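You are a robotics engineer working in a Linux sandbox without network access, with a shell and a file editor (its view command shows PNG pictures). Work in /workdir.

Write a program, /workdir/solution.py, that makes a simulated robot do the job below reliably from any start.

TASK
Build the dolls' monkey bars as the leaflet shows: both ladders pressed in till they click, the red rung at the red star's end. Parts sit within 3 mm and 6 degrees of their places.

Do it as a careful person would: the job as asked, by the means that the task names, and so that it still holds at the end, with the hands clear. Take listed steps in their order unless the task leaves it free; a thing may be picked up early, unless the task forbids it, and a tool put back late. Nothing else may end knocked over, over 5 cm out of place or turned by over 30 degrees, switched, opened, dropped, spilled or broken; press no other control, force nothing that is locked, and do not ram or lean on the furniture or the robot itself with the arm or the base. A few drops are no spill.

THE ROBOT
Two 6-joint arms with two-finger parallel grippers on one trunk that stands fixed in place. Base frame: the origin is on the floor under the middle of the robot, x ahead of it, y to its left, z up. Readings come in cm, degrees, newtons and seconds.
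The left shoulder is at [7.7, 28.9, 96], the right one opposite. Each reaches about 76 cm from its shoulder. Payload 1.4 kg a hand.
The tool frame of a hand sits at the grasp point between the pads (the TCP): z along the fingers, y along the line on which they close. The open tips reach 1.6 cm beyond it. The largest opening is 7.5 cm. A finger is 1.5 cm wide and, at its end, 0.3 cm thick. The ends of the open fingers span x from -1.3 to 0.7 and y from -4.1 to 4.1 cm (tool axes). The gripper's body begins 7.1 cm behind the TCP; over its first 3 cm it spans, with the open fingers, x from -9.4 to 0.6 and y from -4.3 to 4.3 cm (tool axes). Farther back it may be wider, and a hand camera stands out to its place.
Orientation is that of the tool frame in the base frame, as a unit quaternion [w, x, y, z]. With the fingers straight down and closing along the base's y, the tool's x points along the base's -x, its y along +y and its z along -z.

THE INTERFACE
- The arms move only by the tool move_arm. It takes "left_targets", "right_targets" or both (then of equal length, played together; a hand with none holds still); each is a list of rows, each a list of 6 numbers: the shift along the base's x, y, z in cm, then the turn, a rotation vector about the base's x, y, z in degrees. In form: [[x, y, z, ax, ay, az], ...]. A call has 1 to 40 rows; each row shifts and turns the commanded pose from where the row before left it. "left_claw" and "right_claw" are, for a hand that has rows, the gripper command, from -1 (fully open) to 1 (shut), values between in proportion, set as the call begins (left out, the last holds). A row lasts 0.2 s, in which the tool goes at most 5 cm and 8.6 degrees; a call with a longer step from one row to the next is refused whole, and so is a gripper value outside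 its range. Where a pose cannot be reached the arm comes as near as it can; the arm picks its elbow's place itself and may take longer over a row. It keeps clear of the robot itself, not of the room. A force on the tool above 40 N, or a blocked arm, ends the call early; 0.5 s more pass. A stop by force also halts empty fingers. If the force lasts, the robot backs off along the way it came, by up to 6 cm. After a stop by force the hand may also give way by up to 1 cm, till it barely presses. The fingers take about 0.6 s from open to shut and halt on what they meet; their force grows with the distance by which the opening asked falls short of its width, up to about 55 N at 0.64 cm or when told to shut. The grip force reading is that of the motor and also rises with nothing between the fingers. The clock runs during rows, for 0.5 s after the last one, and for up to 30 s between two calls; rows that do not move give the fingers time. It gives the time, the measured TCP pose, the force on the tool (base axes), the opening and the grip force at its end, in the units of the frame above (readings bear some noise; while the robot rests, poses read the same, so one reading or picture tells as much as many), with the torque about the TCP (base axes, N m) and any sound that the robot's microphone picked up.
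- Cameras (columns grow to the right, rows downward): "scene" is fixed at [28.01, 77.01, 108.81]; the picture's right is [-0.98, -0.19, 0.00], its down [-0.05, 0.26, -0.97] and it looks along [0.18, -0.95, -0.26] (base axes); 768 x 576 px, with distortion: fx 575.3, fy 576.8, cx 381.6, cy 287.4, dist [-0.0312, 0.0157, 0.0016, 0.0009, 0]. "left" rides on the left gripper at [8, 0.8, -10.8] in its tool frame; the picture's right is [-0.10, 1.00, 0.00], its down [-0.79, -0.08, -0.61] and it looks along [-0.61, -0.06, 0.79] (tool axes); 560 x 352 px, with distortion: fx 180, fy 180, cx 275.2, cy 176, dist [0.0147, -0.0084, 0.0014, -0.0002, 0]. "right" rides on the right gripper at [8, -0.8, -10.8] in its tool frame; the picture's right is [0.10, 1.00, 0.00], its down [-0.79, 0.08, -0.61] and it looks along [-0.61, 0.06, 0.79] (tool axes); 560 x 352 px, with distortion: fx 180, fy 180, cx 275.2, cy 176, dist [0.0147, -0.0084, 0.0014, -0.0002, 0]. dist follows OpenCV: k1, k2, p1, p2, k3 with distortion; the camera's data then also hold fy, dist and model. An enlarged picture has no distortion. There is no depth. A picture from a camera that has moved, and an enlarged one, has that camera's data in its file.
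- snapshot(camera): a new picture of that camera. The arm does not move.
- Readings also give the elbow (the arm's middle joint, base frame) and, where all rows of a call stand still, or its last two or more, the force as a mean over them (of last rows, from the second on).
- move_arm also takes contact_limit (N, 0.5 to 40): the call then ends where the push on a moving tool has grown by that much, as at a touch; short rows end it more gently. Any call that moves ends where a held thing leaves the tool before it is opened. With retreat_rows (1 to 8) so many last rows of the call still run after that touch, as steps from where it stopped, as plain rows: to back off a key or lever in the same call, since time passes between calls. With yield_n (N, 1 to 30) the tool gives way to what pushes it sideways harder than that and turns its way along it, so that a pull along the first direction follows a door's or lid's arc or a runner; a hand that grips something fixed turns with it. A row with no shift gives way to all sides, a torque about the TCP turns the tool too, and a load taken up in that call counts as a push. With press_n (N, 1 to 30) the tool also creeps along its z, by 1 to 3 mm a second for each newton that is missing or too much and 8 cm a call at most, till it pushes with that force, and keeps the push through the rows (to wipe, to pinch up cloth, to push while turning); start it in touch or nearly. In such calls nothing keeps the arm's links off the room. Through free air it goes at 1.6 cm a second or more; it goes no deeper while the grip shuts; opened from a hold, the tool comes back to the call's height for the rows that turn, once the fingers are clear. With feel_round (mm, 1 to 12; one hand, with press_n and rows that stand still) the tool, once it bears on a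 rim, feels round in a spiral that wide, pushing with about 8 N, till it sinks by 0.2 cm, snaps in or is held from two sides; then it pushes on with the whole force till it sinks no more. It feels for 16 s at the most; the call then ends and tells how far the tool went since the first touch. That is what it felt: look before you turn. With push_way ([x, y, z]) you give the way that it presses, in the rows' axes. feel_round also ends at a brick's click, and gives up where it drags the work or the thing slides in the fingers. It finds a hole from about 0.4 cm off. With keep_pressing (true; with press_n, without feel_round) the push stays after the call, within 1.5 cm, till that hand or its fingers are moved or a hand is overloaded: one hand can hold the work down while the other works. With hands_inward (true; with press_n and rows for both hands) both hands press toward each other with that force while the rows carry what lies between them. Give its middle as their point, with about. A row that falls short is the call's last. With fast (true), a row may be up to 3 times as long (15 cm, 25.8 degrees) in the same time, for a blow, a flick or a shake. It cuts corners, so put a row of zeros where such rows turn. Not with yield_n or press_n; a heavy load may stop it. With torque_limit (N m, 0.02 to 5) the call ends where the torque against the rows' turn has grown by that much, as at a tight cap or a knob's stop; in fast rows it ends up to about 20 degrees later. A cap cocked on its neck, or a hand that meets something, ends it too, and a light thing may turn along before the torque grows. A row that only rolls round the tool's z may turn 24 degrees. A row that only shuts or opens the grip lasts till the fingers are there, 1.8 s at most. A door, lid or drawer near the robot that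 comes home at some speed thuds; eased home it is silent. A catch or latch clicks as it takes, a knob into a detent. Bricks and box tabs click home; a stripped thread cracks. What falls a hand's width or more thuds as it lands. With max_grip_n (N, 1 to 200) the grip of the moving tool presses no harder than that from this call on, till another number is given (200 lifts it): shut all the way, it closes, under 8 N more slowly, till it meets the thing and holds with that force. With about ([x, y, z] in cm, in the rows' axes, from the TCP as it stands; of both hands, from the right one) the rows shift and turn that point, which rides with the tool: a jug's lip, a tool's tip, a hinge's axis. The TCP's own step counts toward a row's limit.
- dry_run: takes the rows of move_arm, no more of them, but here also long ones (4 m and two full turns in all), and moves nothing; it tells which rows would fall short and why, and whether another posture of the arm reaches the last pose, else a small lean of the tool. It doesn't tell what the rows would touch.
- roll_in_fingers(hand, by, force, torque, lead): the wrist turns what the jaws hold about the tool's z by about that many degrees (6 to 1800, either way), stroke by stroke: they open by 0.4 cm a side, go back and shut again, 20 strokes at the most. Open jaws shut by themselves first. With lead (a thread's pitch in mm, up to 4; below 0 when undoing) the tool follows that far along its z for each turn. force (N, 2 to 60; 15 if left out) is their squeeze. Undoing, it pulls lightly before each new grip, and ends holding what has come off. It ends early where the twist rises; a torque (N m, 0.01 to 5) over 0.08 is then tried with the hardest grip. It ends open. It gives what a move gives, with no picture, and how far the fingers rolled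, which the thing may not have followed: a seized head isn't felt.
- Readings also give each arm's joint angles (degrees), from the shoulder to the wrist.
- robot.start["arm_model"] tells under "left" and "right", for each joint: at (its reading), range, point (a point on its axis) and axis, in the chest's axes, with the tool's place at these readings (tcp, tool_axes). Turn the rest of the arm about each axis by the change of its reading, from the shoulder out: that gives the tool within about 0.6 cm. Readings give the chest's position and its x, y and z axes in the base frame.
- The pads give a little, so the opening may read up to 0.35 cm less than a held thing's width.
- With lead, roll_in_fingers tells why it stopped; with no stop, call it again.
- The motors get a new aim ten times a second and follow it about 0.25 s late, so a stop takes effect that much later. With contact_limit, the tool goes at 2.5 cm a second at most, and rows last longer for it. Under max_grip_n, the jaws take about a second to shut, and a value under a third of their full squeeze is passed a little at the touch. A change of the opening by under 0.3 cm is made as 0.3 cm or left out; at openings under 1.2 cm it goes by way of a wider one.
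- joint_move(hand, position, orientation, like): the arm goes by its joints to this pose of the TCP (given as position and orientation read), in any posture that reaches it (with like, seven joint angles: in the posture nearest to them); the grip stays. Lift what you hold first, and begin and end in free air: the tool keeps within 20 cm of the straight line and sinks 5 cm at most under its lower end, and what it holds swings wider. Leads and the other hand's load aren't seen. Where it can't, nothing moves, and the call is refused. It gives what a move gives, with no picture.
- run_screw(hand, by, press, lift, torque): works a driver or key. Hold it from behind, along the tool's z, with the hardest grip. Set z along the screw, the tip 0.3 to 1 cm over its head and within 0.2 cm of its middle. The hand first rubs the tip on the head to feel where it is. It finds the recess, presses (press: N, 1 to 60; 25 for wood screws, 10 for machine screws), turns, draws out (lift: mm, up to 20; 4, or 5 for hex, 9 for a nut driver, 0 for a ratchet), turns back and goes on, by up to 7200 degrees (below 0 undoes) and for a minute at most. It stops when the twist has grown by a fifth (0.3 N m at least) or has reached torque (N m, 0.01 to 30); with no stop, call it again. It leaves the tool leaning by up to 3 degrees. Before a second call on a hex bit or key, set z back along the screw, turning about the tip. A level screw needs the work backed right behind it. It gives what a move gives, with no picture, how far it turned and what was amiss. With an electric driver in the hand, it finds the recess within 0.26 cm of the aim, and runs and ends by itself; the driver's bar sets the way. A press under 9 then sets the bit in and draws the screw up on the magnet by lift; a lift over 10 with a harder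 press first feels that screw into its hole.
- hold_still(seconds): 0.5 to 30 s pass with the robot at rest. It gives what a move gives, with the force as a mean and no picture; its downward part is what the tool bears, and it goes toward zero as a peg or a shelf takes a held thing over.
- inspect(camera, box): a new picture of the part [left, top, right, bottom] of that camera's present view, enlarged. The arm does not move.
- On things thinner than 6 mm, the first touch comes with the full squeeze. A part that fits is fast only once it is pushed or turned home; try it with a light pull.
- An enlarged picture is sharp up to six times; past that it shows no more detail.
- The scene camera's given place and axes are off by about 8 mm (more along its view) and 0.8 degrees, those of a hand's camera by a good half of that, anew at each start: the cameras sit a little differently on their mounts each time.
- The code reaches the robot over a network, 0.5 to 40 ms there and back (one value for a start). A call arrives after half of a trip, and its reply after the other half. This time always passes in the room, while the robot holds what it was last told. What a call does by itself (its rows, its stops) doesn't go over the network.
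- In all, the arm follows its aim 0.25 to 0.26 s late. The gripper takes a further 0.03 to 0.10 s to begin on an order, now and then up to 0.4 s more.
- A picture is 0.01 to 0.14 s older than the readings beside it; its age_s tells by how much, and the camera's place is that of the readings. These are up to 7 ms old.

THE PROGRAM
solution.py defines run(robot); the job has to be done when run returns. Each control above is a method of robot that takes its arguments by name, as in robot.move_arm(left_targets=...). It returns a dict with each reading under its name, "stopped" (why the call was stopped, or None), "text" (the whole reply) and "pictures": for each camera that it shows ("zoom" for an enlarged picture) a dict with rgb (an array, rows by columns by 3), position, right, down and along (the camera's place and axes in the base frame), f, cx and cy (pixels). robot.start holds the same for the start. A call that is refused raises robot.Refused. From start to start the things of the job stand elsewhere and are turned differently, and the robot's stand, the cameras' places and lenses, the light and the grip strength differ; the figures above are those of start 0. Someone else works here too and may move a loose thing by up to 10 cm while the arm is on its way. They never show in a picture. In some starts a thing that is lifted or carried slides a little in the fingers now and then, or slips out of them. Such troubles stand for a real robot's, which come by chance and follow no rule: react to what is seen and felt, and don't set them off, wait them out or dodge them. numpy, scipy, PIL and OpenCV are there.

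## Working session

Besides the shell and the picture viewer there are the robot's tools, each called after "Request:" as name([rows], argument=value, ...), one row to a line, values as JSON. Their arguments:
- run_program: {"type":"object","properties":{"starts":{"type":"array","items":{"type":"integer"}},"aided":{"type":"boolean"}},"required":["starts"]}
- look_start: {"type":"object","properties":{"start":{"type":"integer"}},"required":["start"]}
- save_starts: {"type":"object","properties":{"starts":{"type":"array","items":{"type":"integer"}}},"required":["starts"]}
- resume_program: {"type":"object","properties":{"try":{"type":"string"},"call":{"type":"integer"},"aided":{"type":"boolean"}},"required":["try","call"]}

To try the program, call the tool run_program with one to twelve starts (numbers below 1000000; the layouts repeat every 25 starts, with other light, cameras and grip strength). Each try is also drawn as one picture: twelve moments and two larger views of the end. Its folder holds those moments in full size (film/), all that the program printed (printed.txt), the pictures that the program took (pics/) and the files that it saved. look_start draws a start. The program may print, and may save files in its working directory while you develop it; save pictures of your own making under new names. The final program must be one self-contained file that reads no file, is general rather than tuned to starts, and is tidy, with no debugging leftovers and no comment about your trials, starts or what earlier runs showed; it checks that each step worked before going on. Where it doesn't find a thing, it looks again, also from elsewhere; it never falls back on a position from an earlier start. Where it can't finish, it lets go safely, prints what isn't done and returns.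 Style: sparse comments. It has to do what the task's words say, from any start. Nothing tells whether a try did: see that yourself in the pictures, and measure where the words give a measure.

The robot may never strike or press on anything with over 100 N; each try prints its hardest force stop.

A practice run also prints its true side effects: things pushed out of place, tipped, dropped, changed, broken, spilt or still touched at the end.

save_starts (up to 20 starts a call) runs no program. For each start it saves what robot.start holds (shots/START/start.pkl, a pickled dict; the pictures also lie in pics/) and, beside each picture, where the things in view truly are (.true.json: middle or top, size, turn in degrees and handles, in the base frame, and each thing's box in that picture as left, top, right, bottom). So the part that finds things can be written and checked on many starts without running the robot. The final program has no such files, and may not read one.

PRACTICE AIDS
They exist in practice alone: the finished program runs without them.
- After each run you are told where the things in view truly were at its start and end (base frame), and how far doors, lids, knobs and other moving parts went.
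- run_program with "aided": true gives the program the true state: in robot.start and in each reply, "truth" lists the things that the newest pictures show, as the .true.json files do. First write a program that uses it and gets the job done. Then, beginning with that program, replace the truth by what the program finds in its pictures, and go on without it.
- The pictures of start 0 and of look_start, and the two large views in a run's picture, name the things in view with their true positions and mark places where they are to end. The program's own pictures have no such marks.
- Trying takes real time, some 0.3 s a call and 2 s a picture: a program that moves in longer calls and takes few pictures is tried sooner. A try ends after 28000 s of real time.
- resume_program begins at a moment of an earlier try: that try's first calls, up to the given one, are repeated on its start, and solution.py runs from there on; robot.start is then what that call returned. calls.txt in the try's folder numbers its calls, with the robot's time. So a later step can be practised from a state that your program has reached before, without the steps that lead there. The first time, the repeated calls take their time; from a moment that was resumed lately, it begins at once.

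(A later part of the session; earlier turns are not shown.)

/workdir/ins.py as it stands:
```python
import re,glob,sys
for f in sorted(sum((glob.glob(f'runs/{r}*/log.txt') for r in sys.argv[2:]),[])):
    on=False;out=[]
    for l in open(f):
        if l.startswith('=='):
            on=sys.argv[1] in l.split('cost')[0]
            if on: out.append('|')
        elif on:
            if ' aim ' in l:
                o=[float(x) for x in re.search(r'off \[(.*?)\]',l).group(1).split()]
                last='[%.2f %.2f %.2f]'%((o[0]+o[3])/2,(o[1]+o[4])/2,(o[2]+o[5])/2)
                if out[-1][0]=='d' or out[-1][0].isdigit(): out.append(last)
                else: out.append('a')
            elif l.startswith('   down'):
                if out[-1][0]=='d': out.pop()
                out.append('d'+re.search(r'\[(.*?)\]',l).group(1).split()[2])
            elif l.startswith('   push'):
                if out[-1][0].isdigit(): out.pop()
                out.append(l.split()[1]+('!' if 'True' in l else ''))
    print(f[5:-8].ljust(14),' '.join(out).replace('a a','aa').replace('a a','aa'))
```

```bash
cd /workdir; cat src/a_kin.py src/b_shapes.py src/c_see.py
```

```text
"""Builds the dolls' monkey bars: two ladders, two rails and five rungs."""
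import collections
import copy
import functools
import heapq
import itertools
import math

import cv2
import numpy as np
from scipy import ndimage
from scipy.optimize import least_squares
from scipy.spatial.transform import Rotation

EX, EY, EZ = np.eye(3)
HANDS = ('left', 'right')


# ---------------------------------------------------------------- geometry (cm, degrees)

def unit(v):
    return v / (np.linalg.norm(v, axis=-1, keepdims=True) + 1e-12)


def rot(vector):
    return cv2.Rodrigues(np.radians(np.asarray(vector, float)))[0]


def rotvec(R):
    axis = np.array([R[2, 1] - R[1, 2], R[0, 2] - R[2, 0], R[1, 0] - R[0, 1]]) / 2
    sine, cosine = np.linalg.norm(axis), (np.trace(R[:3, :3]) - 1) / 2
    if cosine < -0.99:
        return Rotation.from_matrix(R[:3, :3]).as_rotvec(degrees=True)
    return axis * math.degrees(math.atan2(sine, cosine)) / max(sine, 1e-12)


def pose(p=(0, 0, 0), R=None):
    T = np.eye(4)
    T[:3, 3] = p
    if R is not None:
        T[:3, :3] = R
    return T


def turn(x=0.0, y=0.0, z=0.0):
    return pose(R=rot([x, y, z]))


def shift(x=0.0, y=0.0, z=0.0):
    return pose((x, y, z))


def inv(T):
    return pose(-T[:3, :3].T @ T[:3, 3], T[:3, :3].T)


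def apply(T, points):
    return np.asarray(points) @ T[:3, :3].T + T[:3, 3]


def gap(A, B):
    """Shift and turn, in the common frame, that take pose A to pose B."""
    return np.r_[B[:3, 3] - A[:3, 3], rotvec(B[:3, :3] @ A[:3, :3].T)]


def moved(T, step):
    return pose(T[:3, 3] + step[:3], rot(step[3:]) @ T[:3, :3] if len(step) > 3 else T[:3, :3])


def raised(T, height):
    return shift(z=height) @ T


def lever(arm):
    """Maps a body's shift and turn to the shift of a point that lies this far from its origin."""
    return np.hstack([np.eye(3), np.radians(np.cross(np.eye(3), arm)).T])


def apart(A, B):
    d = gap(A, B)
    return np.linalg.norm(d[:3]), np.linalg.norm(d[3:])


def angle(a, b):
    return math.degrees(math.acos(np.clip(unit(a) @ unit(b), -1, 1)))


def heading(v):
    return math.degrees(math.atan2(v[1], v[0]))


def ramp(x, low, high):
    return np.clip((x - low) / (high - low), 0, 1)


def reaching(p, bearing=0.0, lean=0.0):
    """Tool pose with the fingers leaning from straight down toward a bearing."""
    return pose(p, rot([0, 0, bearing]) @ rot([0, 180 - lean, 0]))


# ---------------------------------------------------------------- the arms

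UPPER_ARM, FOREARM, WRIST, HAND_LENGTH, TCP_OFFSET = 26.4, (-6.0, 24.5), 7.4, 16.63, 4.4
FOREARM_LENGTH = math.hypot(*FOREARM)
JOINT_LOW = np.array([-148, -88, 16, -88, -88, -118.0])
JOINT_HIGH = np.array([173, 118, 175, 88, 88, 118.0])


class Kinematics:
    """Joints: swing, shoulder, elbow, wrist pitch, wrist yaw (0 straight), roll; right-handed for both arms."""

    def __init__(self, root):
        self.root, self.back = root, inv(root)

    def frames(self, q):
        shoulder = self.root @ turn(z=q[0]) @ shift(x=2) @ turn(y=q[1])
        elbow = shoulder @ shift(z=UPPER_ARM) @ turn(y=q[2])
        pitch = elbow @ shift(FOREARM[0], 0, FOREARM[1]) @ turn(y=q[3])
        yaw = pitch @ shift(z=WRIST) @ turn(x=q[4])
        return shoulder, elbow, pitch, yaw, yaw @ turn(z=q[5]) @ shift(TCP_OFFSET, 0, HAND_LENGTH)

    def forward(self, q):
        return self.frames(q)[-1]

    def jacobian(self, q):
        """The tool's shift and turn for one degree of each joint."""
        shoulder, elbow, pitch, yaw, tool = self.frames(q)
        axes = np.array([self.root[:3, 2], shoulder[:3, 1], elbow[:3, 1], pitch[:3, 1], yaw[:3, 0], yaw[:3, 2]])
        places = np.array([F[:3, 3] for F in (self.root, shoulder, elbow, pitch, yaw, yaw)])
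        return np.hstack([np.radians(np.cross(axes, tool[:3, 3] - places)), axes]).T

    def inverse(self, T):
        """Joints for a tool pose, whatever their ranges, or None where the arm is too short."""
        T = self.back @ T
        x, z = T[:3, 0], T[:3, 2]
        p = T[:3, 3] - HAND_LENGTH * z - TCP_OFFSET * x
        swing = math.atan2(p[1], p[0])
        c, s = math.cos(swing), math.sin(swing)
        out, side = z[0] * c + z[1] * s, z[1] * c - z[0] * s
        pitch = math.atan2(out, z[2]) % (2 * math.pi)
        r = math.hypot(p[0], p[1]) - 2 - WRIST * math.sin(pitch)
        h = p[2] - WRIST * math.cos(pitch)
        bend = (r * r + h * h - UPPER_ARM ** 2 - FOREARM_LENGTH ** 2) / (2 * UPPER_ARM * FOREARM_LENGTH)
        if abs(bend) >= 1:
            return None
        bend = math.acos(bend)
        shoulder = math.atan2(r, h) - math.atan2(FOREARM_LENGTH * math.sin(bend),
                                                 UPPER_ARM + FOREARM_LENGTH * math.cos(bend))
        elbow = bend - math.atan2(*FOREARM)
        axis = np.array([math.cos(pitch) * c, math.cos(pitch) * s, -math.sin(pitch)])
        roll = math.atan2(-axis @ T[:3, 1], axis @ x)
        return np.degrees([swing, shoulder, elbow, pitch - shoulder - elbow, -math.asin(min(max(side, -1), 1)), roll])


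# ---------------------------------------------------------------- the kit

TABLE, BASE_TOP, PLATE = 74.0, 75.2, 0.73
SPAN, SOCKET, SEAT = 10.2, 1.17, 0.06
TAB, SHOULDER, PEG_TOP, PEG_X = 1.12, 13.9, 15.9, 3.0
BARS, LADDER_ROWS = (1.7, 4.77, 7.57, 10.37, 13.37), (-3.4, 3.4)
RAIL_HALF, NOTCH_FLOOR, NOTCH_PITCH, NECK = 0.9, -0.1, 3.4, 0.33
RUNG_HUES = {'red': 0, 'orange': 23, 'yellow': 41, 'green': 97, 'blue': 222}

# Hue, its spread and the least saturation. Red, orange and yellow are all warm, and are told apart by comparison.
HUES = {'purple': (297, 32, 0.22), 'tan': (38, 20, 0.2), 'warm': (24, 38, 0.48), 'green': (100, 32, 0.4),
        'blue': (220, 18, 0.53)}


def hsv(rgb):
    flat = np.ascontiguousarray(rgb, np.float32).reshape(-1, 1, 3)
    return np.moveaxis(cv2.cvtColor(flat, cv2.COLOR_RGB2HSV).reshape(np.shape(rgb)), -1, 0)


def hue_gap(a, b):
    return (a - b + 180) % 360 - 180


def tint(rgb, colour, slack=0):
    """The saturation of colours (0..1, any leading shape) as far as their hue is the named one."""
    (hue, sat, val), (centre, width, _) = hsv(rgb), HUES[colour]
    return ramp(np.abs(hue_gap(hue, centre)) - slack, width * 1.3, width * 0.8) * sat * ramp(val, 0.06, 0.14)


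def likeness(rgb, colour):
    """How well colours fit a named colour, from 0 to 1."""
    if colour in HUES:
        return ramp(tint(rgb, colour) / HUES[colour][2], 0.7, 1.15)
    _, sat, val = hsv(rgb)
    if colour == 'dark':
        return ramp(sat, 0.45, 0.3) * ramp(val, 0.5, 0.35)
    cool = (rgb[..., 2] - rgb[..., 0]) / (val + 0.02)
    return ramp(sat, 0.34, 0.24) * ramp(cool, 0.2, 0.1) * ramp(val, 0.2, 0.33)


def coloured_edge(colour):
    floor, least = 0.03 if colour == 'purple' else 0.15, 0.05 + 0.25 * HUES[colour][2]

    def test(inner, outer):
        a, b = tint(inner, colour, 10), tint(outer, colour, 10)
        return ramp(a, least, least + 0.1) * np.maximum(floor, ramp(b / (a + 1e-3), 0.85, 0.55))

    return test


def white_edge(inner, outer):
    return likeness(inner, 'white') * (0.35 + 0.65 * ramp(inner.sum(-1) - outer.sum(-1), -0.05, 0.1))


def dark_edge(inner, outer):
    return likeness(inner, 'dark') * ramp(outer.sum(-1) - inner.sum(-1), 0.05, 0.3)


def pale_spot(inner, outer):
    return likeness(outer, 'tan') * ramp(inner[..., 2] - outer[..., 2], 0.02, 0.08)


def red_spot(inner, outer):
    return likeness(outer, 'tan') * ramp(outer[..., 1] - inner[..., 1], 0.05, 0.15)


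def hollow(inner, outer):
    return ramp((outer.sum(-1) - inner.sum(-1)) / (outer.sum(-1) + 0.1), 0.08, 0.25)


class Shape:
    """A union of convex pieces, with painted or cut loops on its faces and a test for each kind of edge."""

    def __init__(self, colour, pieces, marks=(), test=None, ignored=None, ends=()):
        self.colour, self.ignored, self.ends = colour, ignored, ends
        clouds = list(pieces) + [loop for loop, _, _ in marks]
        self.points = np.vstack(clouds)
        stops = np.cumsum([len(c) for c in clouds])
        spans = [np.arange(e - len(c), e) for c, e in zip(clouds, stops)]
        self.pieces = spans[:len(pieces)]
        self.tests = [test or coloured_edge(colour)] + [t for _, _, t in marks]
        self.marks = [(s, m[1], k + 1) for k, (s, m) in enumerate(zip(spans[len(pieces):], marks))]
        self.boxes = np.array([[p.min(0), p.max(0)] for p in pieces])
        self.bounds = np.array([self.points.min(0), self.points.max(0)])
        self.middle, self.corners = self.bounds.mean(0), np.array(list(itertools.product(*self.bounds.T)))

    def between(self, samples):
        t = samples[:, 2:3]
        return self.points[samples[:, 0].astype(int)] * (1 - t) + self.points[samples[:, 1].astype(int)] * t


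OCTANT = unit(np.array([v for v in itertools.product((0, 0.5, 1), repeat=3) if max(v) == 1]))


def block(x, y, z, radius):
    """Surface points of a box with rounded edges."""
    ends = np.sort(np.array([x, y, z], float))
    return np.vstack([ends[[0, 1, 2], k] + (2 * np.array(k) - 1) * radius * (OCTANT - 1)
                      for k in itertools.product((0, 1), repeat=3)])


def circle(radius, z=0.0, x=0.0, y=0.0, squash=1.0):
    a = np.linspace(0, 2 * np.pi, 32, endpoint=False)
    return np.column_stack([x + radius * squash * np.cos(a), y + radius * np.sin(a), np.full(len(a), z)])


def lathe(profile, x=0.0, y=0.0):
    return np.vstack([circle(radius, z, x, y) for z, radius in profile])


def base_shape():
    """Origin in the middle of the plate's top, the star toward +y."""
    rim = [(-PLATE, 2.11), (0.06 - PLATE, 2.25), (0.2 - PLATE, 2.31), (-0.2, 2.31), (-0.06, 2.25), (0, 2.11)]
    plate = np.vstack([lathe(rim, x, y) for x in (-3.48, 3.48) for y in (-11.69, 11.69)])
    sockets = [block((-2.82, 2.82), (y - 1, y + 1), (-0.2, SOCKET), 0.12) for y in (-SPAN, SPAN)]
    dots = [(circle(0.79, 0, -0.8 * (-1) ** k, 2.2 * k - 7.01, 0.573), EZ, pale_spot) for k in range(6)]
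    a = np.radians(np.add.outer(np.arange(5) * 72, [-4.8, 0, 4.8, 36]).ravel())
    r = np.tile([2.07, 2.13, 2.07, 1.213], 5)
    star = np.column_stack([r * np.cos(a) - 2.99, r * np.sin(a) + 6.22, 0 * a])
    mouth = np.array([[-1, -1, 0], [1, -1, 0], [1, 1, 0], [-1, 1, 0]]) * [2.434, 0.638, 0]
    mouths = [(mouth + [0, y, SOCKET - 0.03], EZ, hollow) for y in (-SPAN, SPAN)]
    return Shape('tan', [plate] + sockets, dots + [(star, EZ, red_spot)] + mouths)


def ladder_shape(*rows):
    """Origin under the tab, x across the ladder; one ladder at each of these y."""
    thick, wide, inner, sill, pitch, window = (-0.59, 0.59), 3.65, 2.35, 2.32, 2.8, 2.1
    stiles = [block((s * inner, s * wide), thick, (TAB, SHOULDER), 0.19) for s in (-1, 1)]
    lows = [TAB] + [sill + k * pitch + window for k in range(4)]
    highs = [sill + k * pitch for k in range(4)] + [SHOULDER]
    bars = [block((-wide, wide), thick, z, 0.19) for z in zip(lows, highs)]
    pegs = [lathe([(SHOULDER - 0.3, 0.41), (PEG_TOP - 0.17, 0.41), (PEG_TOP, 0.3)], x) for x in (-PEG_X, PEG_X)]
    tab = block((-2.4, 2.4), (-0.6, 0.6), (0, TAB + 0.3), 0.12)

    def ignored(p, height):
        """The windows' round corners, and the tab where a holder may hide it."""
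        x, z = np.abs(p[:, 0]), (p[:, 2] - sill) % pitch
        corner = (x > inner - 0.55) & (x < inner + 0.2) & ((z < 0.55) | (z > window - 0.55))
        return corner & (p[:, 2] > sill - 0.2) & (p[:, 2] < SHOULDER - 0.6) | (p[:, 2] < TAB - 0.02) & (height < TABLE + 2)

    return Shape('purple', [piece + [0, y, 0] for y in rows for piece in stiles + bars + pegs + [tab]], ignored=ignored,
                 ends=[(2, TAB), (2, PEG_TOP - 0.7)])


def rail_shape():
    """Origin in the middle, x along the rail, the notches toward +z."""
    thick, half = (-0.59, 0.59), RAIL_HALF
    pieces = [block((-SPAN, SPAN), thick, (-half, NOTCH_FLOOR), 0.05)]
    for k in range(-3, 3):
        a, b = k * NOTCH_PITCH + 0.4 * (k > -3), (k + 1) * NOTCH_PITCH - 0.4 * (k < 2)
        pieces.append(np.vstack([block((a, b), thick, (-half, half - 0.2), 0.05),
                                 block((a + 0.11, b - 0.11), thick, (0, half), 0.05)]))
    pieces += [lathe([(-half, 0.86), (0.05 - half, 0.91), (half - 0.05, 0.91), (half, 0.86)], x) for x in (-SPAN, SPAN)]
    holes = [(circle(0.51, up * half, x), up * EZ, hollow) for x in (-SPAN, SPAN) for up in (-1, 1)]
    return Shape('white', pieces, holes, white_edge, ends=[(0, -SPAN - 0.5), (0, SPAN + 0.5)])


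@functools.lru_cache(maxsize=None)
def rung_shape(colour):
    """Origin in the middle, x along the rung."""
    pieces = [lathe([(-2.25, NECK), (-2, 0.6), (2, 0.6), (2.25, NECK)]), lathe([(-4, NECK), (4, NECK)])]
    pieces += [lathe([(s * 3.74, NECK), (s * 4, 0.61), (s * 4.29, 0.61), (s * 4.5, 0.39)]) for s in (-1, 1)]
    return Shape(colour, [p[:, [2, 0, 1]] for p in pieces], ends=[(0, -4.5), (0, 4.5)])


# A finger's sections along the tool's z: z, front and back edge in x, inner and outer face beyond the opening.
FINGER = np.array([[1.6, 0.55, -0.55, 0.04, 0.26], [1.5, 0.65, -0.65, 0.01, 0.3], [-1.04, 0.65, -2.78, 0.08, 0.72],
                   [-3.5, 0.65, -4.65, 0.17, 1.69], [-7, 0.65, -9.4, 0.17, 2.5]])


def finger_pieces(opening, sections):
    def corners(side, rows):
        return np.array([[x, side * (opening / 2 + y), z] for z, front, back, inner, outer in rows for x, y in
                         ((front, inner + 0.08), (front - 0.1, inner), (front, outer), (back, inner), (back, outer))])

    return [corners(side, FINGER[a:b]) for side in (-1, 1) for a, b in sections]


def fingertip_shape(opening):
    return Shape('dark', finger_pieces(opening, ((0, 3), (2, 4))), test=dark_edge, ignored=lambda p, _: p[:, 2] < -3.3)


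BASE, LADDER, LADDER_PAIR, RAIL = base_shape(), ladder_shape(0), ladder_shape(*LADDER_ROWS), rail_shape()


# ---------------------------------------------------------------- fitting shapes to pictures

def play(shifts, turns):
    """Information matrix of a pose that is known within these shifts and turns."""
    return np.diag(1 / np.r_[np.ones(3) * shifts, np.ones(3) * turns] ** 2)


FIXED = play(1e-3, 1e-3)


class Body:
    """A shape (None for a camera) at a pose; a fit moves it as far as its play allows."""

    def __init__(self, shape, T, freedom=FIXED):
        self.shape, self.T, self.anchor, self.freedom = shape, T, T, freedom
        self.share, self.count, self.known = 0.0, 0, freedom

    def seen(self, share=0.6, count=35):
        return self.share >= share and self.count >= count

    def merit(self):
        """The share of the outline that was found, less for little of it in view and for straying from the anchor."""
        stray = gap(self.anchor, self.T)
        return self.share * self.count / (self.count + 10) - 0.004 * stray @ self.freedom @ stray


class View:
    """An undistorted picture, its camera, and how near the robot's own parts are at each pixel."""

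    def __init__(self, picture, camera):
        self.rgb, self.camera = picture['rgb'].astype(np.float32) / 255, camera
        self.f, self.centre = picture['f'], np.array([picture['cx'], picture['cy']])
        self.size = np.array(self.rgb.shape[1::-1])
        self.cover = np.full(self.rgb.shape[:2], 1e3, np.float32)

    def project(self, points):
        c = apply(inv(self.camera.T), points)
        return c[..., :2] / np.maximum(c[..., 2:], 0.5) * self.f + self.centre, c[..., 2]

    def within(self, uv, margin=2):
        return np.all((uv > margin) & (uv < self.size - 1 - margin), -1)

    def sample(self, uv, image):
        flat = uv.reshape(-1, 2)
        padded = np.zeros((-(-len(flat) // 1024) * 1024, 2), np.float32)
        padded[:len(flat)] = flat
        out = cv2.remap(image, padded.reshape(-1, 1024, 2), None, cv2.INTER_LINEAR, borderMode=cv2.BORDER_REPLICATE)
        return out.reshape(-1, *image.shape[2:])[:len(flat)].reshape(*uv.shape[:-1], *image.shape[2:])

    def shows(self, uv, depth):
        return self.within(uv, 4) & (depth > 1) & (self.sample(uv, self.cover) > depth)

    def fill(self, image, points, value):
        uv, depth = self.project(points)
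        if np.sum(depth > 1) > 2:
            hull = cv2.convexHull(np.round(np.clip(uv[depth > 1], -2e4, 2e4) * 8).astype(np.int32))
            cv2.fillConvexPoly(image, hull, value, shift=3)

    def hide(self, pieces):
        depths = [max(self.project(p)[1].min() - 0.5, 0.0) for p in pieces]
        for k in np.argsort(depths)[::-1]:
            self.fill(self.cover, pieces[k], float(depths[k]))
        self.cover = cv2.erode(self.cover, np.ones((9, 9), np.uint8))


def blocked(eye, points, boxes):
    """Which sight lines from the eye to the points pass through one of the boxes (low and high corners)."""
    d = (points - eye)[:, None]
    d = np.where(np.abs(d) < 1e-9, 1e-9, d)
    a, b = (boxes[:, 0] - eye) / d, (boxes[:, 1] - eye) / d
    enter, leave = np.minimum(a, b).max(-1), np.maximum(a, b).min(-1)
    return ((enter < leave) & (leave > 0) & (enter < 1 - 0.12 / np.linalg.norm(d, axis=-1))).any(1)


def contour(body, view, others, spacing):
    """Visible outline samples: corner indices, blend between them, outward normals and the kind of each.

    The kind is 0 on the silhouette, or -1 where that lies against a thing of the same colour; marks count from 1.
    """
    shape, eye = body.shape, view.camera.T[:3, 3]
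    uv, depth = view.project(apply(body.T, shape.corners))
    if depth.min() > 1 and (np.any(uv.max(0) < 0) or np.any(uv.min(0) > view.size)):
        return np.zeros((0, 6))
    placed, local_eye = apply(body.T, shape.points), apply(inv(body.T), eye)
    uv, depth = view.project(placed)
    loops = [(piece[cv2.convexHull(uv[piece].astype(np.float32), returnPoints=False)[:, 0]], 0)
             for piece in shape.pieces if depth[piece].min() > 1]
    loops += [(loop, kind) for loop, facing, kind in shape.marks
              if depth[loop].min() > 1 and unit(local_eye - shape.points[loop[0]]) @ facing > 0.12]
    found = [np.zeros((0, 6))]
    for loop, kind in loops:
        if np.any(uv[loop].max(0) < 0) or np.any(uv[loop].min(0) > view.size):
            continue
        after = np.roll(loop, -1)
        edges = uv[after] - uv[loop]
        lengths = np.linalg.norm(edges, axis=1) + 1e-9
        ends = np.cumsum(lengths)
        at = np.arange(spacing / 2, min(ends[-1], 9000), spacing)
        k = np.searchsorted(ends, at)
        sense = np.sign(np.sum(uv[loop, 0] * edges[:, 1] - uv[loop, 1] * edges[:, 0]))
        t = 1 - (ends[k] - at) / lengths[k]
        t = t * depth[loop[k]] / (t * depth[loop[k]] + (1 - t) * depth[after[k]])
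        normal = sense * edges[k][:, ::-1] * [1, -1] / lengths[k, None]
        found.append(np.column_stack([loop[k], after[k], t, normal, np.full(len(k), kind)]))
    found = np.vstack(found)
    if len(found):
        found = found[view.shows(*view.project(apply(body.T, shape.between(found))))]
    if not len(found):
        return found
    local = shape.between(found)
    world, own = apply(body.T, local), np.zeros(view.cover.shape, np.uint8)
    for piece in shape.pieces:
        view.fill(own, placed[piece], 1)
    outside = view.sample(view.project(world)[0] + 2.2 * found[:, 3:5], own) == 0
    keep = np.where(found[:, 5] == 0, outside, ~blocked(local_eye, local, shape.boxes + [[0.02], [-0.02]]))
    if shape.ignored:
        keep &= ~shape.ignored(local, world[:, 2])
    for other in others:
        back = inv(other.T)
        keep &= ~blocked(apply(back, eye), apply(back, world), other.shape.boxes + [[-0.05], [0.05]])
        if other.shape.colour == shape.colour:
            against = blocked(apply(back, eye), apply(back, 9 * world - 8 * eye), other.shape.boxes + [[-0.2], [0.2]])
            found[against & (found[:, 5] == 0), 5] = -1
    return found[keep]


class Edges:
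    """For each outline sample of a body in a view, the three likeliest edges within reach (cm) along its normal."""

    def __init__(self, body, view, samples, reach):
        self.body, self.view = body, view
        self.local, self.normals, kinds = body.shape.between(samples), samples[:, 3:5], samples[:, 5]
        at, depth = view.project(apply(body.T, self.local))
        self.scale = view.f / np.median(depth)
        self.reach = int(np.clip(reach * self.scale, 3, 45))
        steps = np.arange(-self.reach - 3, self.reach + 4, dtype=np.float32)
        line = at[:, None] + steps[:, None] * self.normals[:, None]
        along = (self.normals[:, ::-1] * [1, -1])[:, None]
        colours = sum(view.sample(line + k * along, view.rgb) for k in (-1.3, 0, 1.3)) / 3
        slope = np.linalg.norm(ndimage.gaussian_filter1d(colours, 0.8, axis=1, order=1), axis=-1)
        inner, outer = (colours[:, :-6] + colours[:, 1:-5]) / 2, (colours[:, 6:] + colours[:, 5:-1]) / 2
        fits = np.zeros(inner.shape[:2])
        for kind in np.unique(kinds):
            test, these = body.shape.tests[max(int(kind), 0)], kinds == kind
            fits[these] = test(inner[these], outer[these]) if kind >= 0 else 0.3 * test(inner[these], 0 * outer[these])
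        before, here, after = slope[:, 2:-4], slope[:, 3:-3], slope[:, 4:-2]
        valid = (here > before) & (here >= after) & view.within(line[:, 3:-3])
        strengths = np.where(valid, fits * ramp(here, 0.006, 0.035) * (0.75 + np.minimum(here, 0.25)), 0)
        offsets = steps[3:-3] + 0.5 * (before - after) / np.minimum(before - 2 * here + after, -1e-9)
        best = np.argsort(-strengths, axis=1)[:, :3]
        self.strengths = np.take_along_axis(strengths, best, 1)
        self.edges = np.take_along_axis(offsets, best, 1) + np.sum(at * self.normals, 1, keepdims=True)
        self.grain = max(0.9, 0.025 * self.scale)

    def residuals(self, width):
        """Pixel distances to the edges, their weights, and their change with the body's shift and turn."""
        view, T = self.view, self.body.T
        world = apply(T, self.local)
        at, depth = view.project(world)
        off = self.edges - np.sum(at * self.normals, 1, keepdims=True)
        weights = self.strengths / (1 + (off / width) ** 2) ** 2
        k = weights.argmax(1)[:, None]
        inward = -np.sum(self.normals * (at - view.centre), 1, keepdims=True)
        g = np.hstack([self.normals * view.f, inward]) / depth[:, None] @ view.camera.T[:3, :3].T
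        J = np.hstack([g, np.radians(np.cross(world - T[:3, 3], g))])
        return np.take_along_axis(off, k, 1)[:, 0], np.take_along_axis(weights, k, 1)[:, 0], J

    def hits(self):
        off, weights, _ = self.residuals(1.6 * self.grain)
        return (np.abs(off) < 1.45 * self.grain) & (weights > 0.04)


def fit(bodies, views, reaches=(0.5, 0.25, 0.1), screens=()):
    """Moves bodies and cameras together till the outlines lie on the pictures' edges."""
    nodes = list(bodies) + list(dict.fromkeys(view.camera for view in views))
    slots = {node: np.arange(6 * k, 6 * k + 6) for k, node in enumerate(nodes)}
    for reach in reaches:
        found = []
        for body, view in itertools.product(bodies, views):
            others = [b for b in (*bodies, *screens) if b is not body]
            samples = contour(body, view, others, 4.0 if reach == reaches[-1] else 6.0)
            if len(samples) > 2:
                found.append(Edges(body, view, samples, reach))
        for narrowing in np.geomspace(0.8, 0.25, 4):
            info, pull = np.zeros((6 * len(nodes),) * 2), np.zeros(6 * len(nodes))
            for node, at in slots.items():
                info[np.ix_(at, at)] = node.freedom
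                pull[at] = node.freedom @ gap(node.T, node.anchor)
            for edges in found:
                width = max(edges.reach * narrowing, edges.grain)
                off, weights, J = edges.residuals(width)
                camera = edges.view.camera
                carried = np.vstack([lever(edges.body.T[:3, 3] - camera.T[:3, 3]), np.eye(6)[3:]])
                J, at = np.hstack([J, -J @ carried]), np.r_[slots[edges.body], slots[camera]]
                weights = weights / (1.5 * width) ** 2
                info[np.ix_(at, at)] += J.T @ (J * weights[:, None])
                pull[at] += J.T @ (off * weights)
            step = np.linalg.solve(info, pull)
            for node, at in slots.items():
                node.T = moved(node.T, step[at])
    doubt = np.linalg.inv(info)
    for node, at in slots.items():
        own = [edges for edges in found if node in (edges.body, edges.view.camera)]
        hits = np.concatenate([[]] + [edges.hits() for edges in own])
        node.count, node.share = int(hits.sum()), hits.sum() / max(len(hits), 1)
        for axis, end in node.shape.ends if node.shape and own else ():
            there = hits[np.abs(np.concatenate([edges.local[:, axis] for edges in own]) - end) < 1.2]
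            node.share = min(node.share, there.mean() + 0.25 if len(there) > 9 else 1)
        node.known = np.linalg.inv(doubt[np.ix_(at, at)])
```

```bash
cd /workdir; sed -n '150,215p' runs/024_start14/log.txt | cut -c1-200; grep -n "search\|try" runs/024_start14/log.txt | head -40 | cut -c1-150
```

```text
  54 lifted yellow rung s1.00/85 d [ 0.04 -0.03  0.05  0.01 -0.09 -0.13] cams 1.00/85/0.0
  55 aim yellow rung s0.91/172 d [-0.15  0.01  0.26  0.02 -0.41  0.19] off [ 0.2  -0.14  3.18  0.2  -0.14  3.12] cams 0.92/874/0.2 0.94/806/0.2
  56 aim yellow rung s0.93/198 d [-0.03  0.01  0.04  0.03  0.02 -0.13] off [-0.04  0.14  1.89 -0.04  0.13  1.88] cams 0.91/791/0.2 0.94/803/0.2
   settle 0.9023034791481213
  57 aim yellow rung s0.92/199 d [ 0.01 -0.   -0.01  0.15  0.09 -0.1 ] off [-0.11  0.07  1.29 -0.11  0.06  1.3 ] cams 0.92/628/0.3 0.94/825/0.2
   settle 0.6313365315334969
   down 0.5 [-0.05  0.01  0.38  0.15 -0.16 -0.09] [4.7 3.8 0.9]
   down 0.0 [-0.05  0.    0.06  0.32  0.07 -0.14] [-2.2 -1.6  0.2]
  58 aim yellow rung s0.90/122 d [-0.   -0.01 -0.03 -0.12 -0.11  0.34] off [-0.02 -0.02  0.2  -0.02  0.    0.19] cams 0.97/627/0.2 0.93/783/0.2
  59 check yellow rung s0.93/183 d [-0.04 -0.01  0.02 -0.04  0.03  0.02 -0.04  0.01  0.02] cams 0.91/879/0.2 0.93/880/0.2
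== t469 c467 green rung right cost 0.1 [-0.59 -0.    1.01] lean 36 w 1.2 spin 0 from [ 56.34 -23.16  75.81] 
  60 sight green rung s0.92/144 d [ 0.   -0.03  0.11  0.21  0.5   0.04] cams 0.92/144/0.1
  61 sight green rung s0.94/145 d [-0.03 -0.   -0.04 -0.2  -0.23  0.08] cams 0.94/145/0.1
  62 sight green rung s0.89/133 d [-0.02 -0.01 -0.04  0.07 -0.34  0.05] cams 0.89/133/0.0
   reach [-0.1  -0.02 -0.01]
   closed 1.09 [-0.01 -0.04 -0.02 -0.29 -0.07 -0.16]
  63 lifted green rung s1.00/92 d [ 0.04 -0.08  0.05  0.25 -0.   -0.14] cams 1.00/92/0.0
  64 aim green rung s0.93/175 d [-0.13  0.01  0.23  0.06 -0.42  0.14] off [0.34 0.05 3.22 0.33 0.01 3.27] cams 0.94/887/0.1 0.93/717/0.2
  65 aim green rung s0.91/194 d [ 0.01 -0.   -0.03 -0.02  0.01  0.03] off [-0.09  0.2   1.65 -0.09  0.2   1.63] cams 0.93/810/0.3 0.91/703/0.2
   settle 1.8043688871305101
  66 aim green rung s0.90/190 d [-0.    0.    0.01  0.13 -0.04 -0.06] off [0.15 0.06 1.57 0.15 0.07 1.61] cams 0.95/831/0.2 0.91/700/0.2
   settle 0.9639485170481948
  67 aim green rung s0.91/192 d [-0.01 -0.    0.   -0.06  0.02  0.08] off [ 0.1   0.01  1.31  0.1  -0.01  1.3 ] cams 0.93/792/0.2 0.92/716/0.2
   settle 0.9657802248714779
   down 0.5 [ 0.02 -0.06  0.71  0.12 -0.07  0.16] [ 1.3  0.2 -0.3]
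   down 0.0 [ 0.13 -0.02 -0.01 -0.07 -0.32  0.06] [ 0.9 -0.2  1.7]
  68 aim green rung s0.88/105 d [ 0.01  0.01 -0.02 -0.09 -0.   -0.11] off [0.14 0.02 0.01 0.14 0.03 0.05] cams 0.91/602/0.2 0.93/692/0.2
  69 check green rung s0.93/174 d [0.12 0.06 0.02 0.12 0.02 0.02 0.12 0.04 0.02] cams 0.92/908/0.2 0.93/758/0.2
blue rung: no way was found to bring it there
   try blue [ 56.43 -27.75  74.61] 0.8 -> [ 56.19 -27.35  75.83] -2 0 2 0.85 180 0.8
  search 11 blue 4 [ 56.19 -27.35  75.83] hue -139
== t518 c518 blue rung right cost 0.0 [-0.59  0.    1.01] lean 36 w 1.2 spin 0 from [ 56.19 -27.35  75.83] 
  70 sight blue rung s0.92/142 d [ 0.03 -0.22  0.1  -0.12  0.48  0.24] cams 0.92/142/0.1
  71 sight blue rung s0.92/140 d [-0.03 -0.04 -0.05  0.09 -0.21  0.01] cams 0.92/140/0.1
  72 sight blue rung s0.76/112 d [-0.   -0.02 -0.05  0.01 -0.2  -0.11] cams 0.76/112/0.0
   reach [ 0.16 -0.07  0.03]
   closed 1.09 [-0.12 -0.06 -0.12  0.2   0.07 -0.19]
  73 lifted blue rung s0.93/84 d [ 0.04 -0.1   0.   -0.1  -0.02  0.2 ] cams 0.93/84/0.0
  74 aim blue rung s0.89/202 d [-0.13  0.    0.18  0.07 -0.59  0.17] off [0.32 0.06 3.26 0.32 0.04 3.35] cams 0.93/740/0.2 0.91/538/0.2
  75 aim blue rung s0.87/211 d [ 0.    0.01  0.03  0.1   0.17 -0.14] off [-0.27 -0.13  1.27 -0.27 -0.14  1.17] cams 0.95/736/0.2 0.91/487/0.1
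   settle 0.9598658745157754
  76 aim blue rung s0.90/216 d [-0.01 -0.01 -0.01 -0.05 -0.13  0.14] off [ 0.08 -0.02  1.43  0.08 -0.06  1.48] cams 0.93/711/0.2 0.92/510/0.1
   settle 0.8705285667292482
   down 0.5 [ 0.13 -0.    0.68  0.46 -0.28  0.09] [-1.5 -0.6  0.8]
   down 0.0 [ 0.16  0.02  0.13  0.06 -0.1   0.01] [ 0.8 -1.   1.7]
  77 aim blue rung s0.83/105 d [ 0.01  0.01 -0.02 -0.23  0.1  -0.06] off [ 0.14 -0.03  0.16  0.14 -0.02  0.17] cams 0.94/723/0.2 0.87/501/0.2
  78 check blue rung s0.89/170 d [ 0.14 -0.02  0.04  0.14 -0.05  0.03  0.14 -0.03  0.03] cams 0.92/841/0.2 0.90/546/0.2
  79 check rail s0.96/427 d [ 0.05 -0.04  0.02  0.02 -0.04  0.02  0.02 -0.04  0.02] cams 0.96/964/0.1 0.96/987/0.3
  80 check rail s0.96/486 d [0.06 0.02 0.03 0.06 0.02 0.01 0.05 0.02 0.02] cams 0.97/1201/0.1 0.94/1224/0.2
  81 check red rung s0.97/218 d [-0.11 -0.02  0.01 -0.11 -0.03  0.02 -0.11 -0.03  0.02] cams 0.96/866/0.1 0.98/773/0.2
  82 check orange rung s0.97/221 d [ 0.09 -0.03  0.01  0.09 -0.04  0.01  0.09 -0.04  0.01] cams 0.96/1010/0.1 0.98/948/0.2
  83 check yellow rung s0.96/212 d [-0.04 -0.05  0.02 -0.04 -0.01  0.01 -0.04 -0.03  0.01] cams 0.96/1037/0.1 0.98/1075/0.3
  84 check green rung s0.98/217 d [ 0.11  0.02  0.01  0.11 -0.02  0.01  0.11  0.    0.01] cams 0.96/934/0.1 0.97/1059/0.3
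  85 check blue rung s0.97/224 d [ 0.15 -0.02  0.02  0.15 -0.03  0.02  0.15 -0.02  0.02] cams 0.96/759/0.1 0.95/869/0.3
Done.
time 585
1:   try purple [51.6 26.  74.7] 0.89 -> [51.05 25.95 74.68] 6 0 2 0.9 864 0.89
2:  search 1 purple 20 [51.05 25.95 74.68]
3:   try white [ 39.6 -12.4  74.9] 0.95 -> [ 39.43 -12.13  74.92] 97 0 2 0.97 697 0.95
4:  search 2 white 9 [ 39.43 -12.13  74.92]
5:   try white [39.  -7.9 74.9] 0.42 -> [ 39.43 -12.    74.89] 97 0 2 0.97 136 0.9
6:   try white [38.7 -4.6 74.9] 0.24 -> [39.29 -9.4  74.8 ] 97 90 2 0.45 246 0.44
7:   try white [38.4 -1.  74.9] 0.23 -> [38.46 -4.52 74.98] 97 180 2 0.25 245 0.24
8:   try white [67.8 -1.  74.9] 0.33 -> [66.41 -0.64 74.97] 95 0 2 0.5 244 0.48
9:   try white [67.5 -3.4 74.9] 0.35 -> [67.23 -3.46 74.95] 72 90 2 0.38 153 0.36
10:  search 3 white 9 None
11:   try warm [ 56.7 -19.   75.6] 0.88 -> [ 56.48 -18.81  75.68] -2 0 2 0.93 185 0.88
12:  search 4 warm 4 [ 56.48 -18.81  75.68] hue 25
13:   try warm [ 56.1 -36.7  75.6] 0.85 -> [ 55.74 -36.22  75.86] 178 1 2 0.89 204 0.85
14:  search 5 warm 4 [ 55.74 -36.22  75.86] hue 41
15:   try warm [ 56.1 -32.2  75.6] 0.83 -> [ 56.09 -31.9   75.62] 178 0 2 0.88 193 0.83
16:  search 6 warm 4 [ 56.09 -31.9   75.62] hue 3
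17:   try green [ 56.4 -23.5  75.6] 0.85 -> [ 56.34 -23.16  75.81] -2 0 2 0.93 187 0.88
18:  search 7 green 4 [ 56.34 -23.16  75.81] hue 90
19:   try blue [ 56.4 -27.7  75.6] 0.82 -> [ 56.43 -27.75  75.01] -2 0 2 0.88 186 0.82
20:  search 8 blue 4 [ 56.43 -27.75  75.01] hue -140
21:   try white [67.8 -1.3 74.9] 0.33 -> [69.66  1.47 74.77] 72 179 2 0.42 285 0.4
22:   try white [67.5 -3.7 74.9] 0.38 -> [67.67 -3.66 74.91] 74 179 2 0.4 295 0.38
23:  search 9 white 9 None
24:   try white [30.9  2.9 74.9] 0.97 -> [30.56  3.23 74.98] 170 1 2 0.99 555 0.97
25:  search 10 white 9 [30.56  3.23 74.98]
179:   try blue [ 56.43 -27.75  74.61] 0.8 -> [ 56.19 -27.35  75.83] -2 0 2 0.85 180 0.8
180:  search 11 blue 4 [ 56.19 -27.35  75.83] hue -139
```

```bash
cd /workdir; python3 ins.py ladder 024 | cut -c1-200 | head -40; echo; grep -h "   hue" runs/024*/log.txt | awk '{d=$3-$2; print d}' | sort -n | uniq -c | tr '\n' ';'; echo; grep -h "   reach" runs/024*/log.txt | tr -d '[]' | awk '{printf "%.1f\n",$4}' | sort -n | uniq -c | tr '\n' ';'
```

```text
024_start0     | aaa d0.13 14! | aaa d0.15 14!
024_start10    | aaa d0.17 14! | aaa d0.11 14!
024_start11    | aaa d0.24 17! | aaa d0.76 [0.08 -0.01 0.89] 3.5!
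024_start13    | aaa d0.16 17! | aaa d0.75 [0.07 0.03 0.88] 22.5!
024_start14    | aaa d0.05 11! | aaa d0.12 14!
024_start15    | aaaa d0.11 14! | aaa d0.14 20!
024_start18    | aaa d0.3 14! | aaa d0.17 17!
024_start20    | aaa d0.9 [0.15 -0.10 0.96] 2! | aaa d0.11 20!
024_start9     | aa d0.14 20! | aaa d0.14 20!

      1 -4;      2 -3;      4 -2;      7 -1;     28 0;     22 1;      5 2;      4 3;      2 4;      1 6;      1 7;      1 8;      1 9;      1 10;      1 11;
      1 -0.7;      1 -0.6;     13 -0.1;     29 -0.0;     22 0.0;     17 0.1;
```

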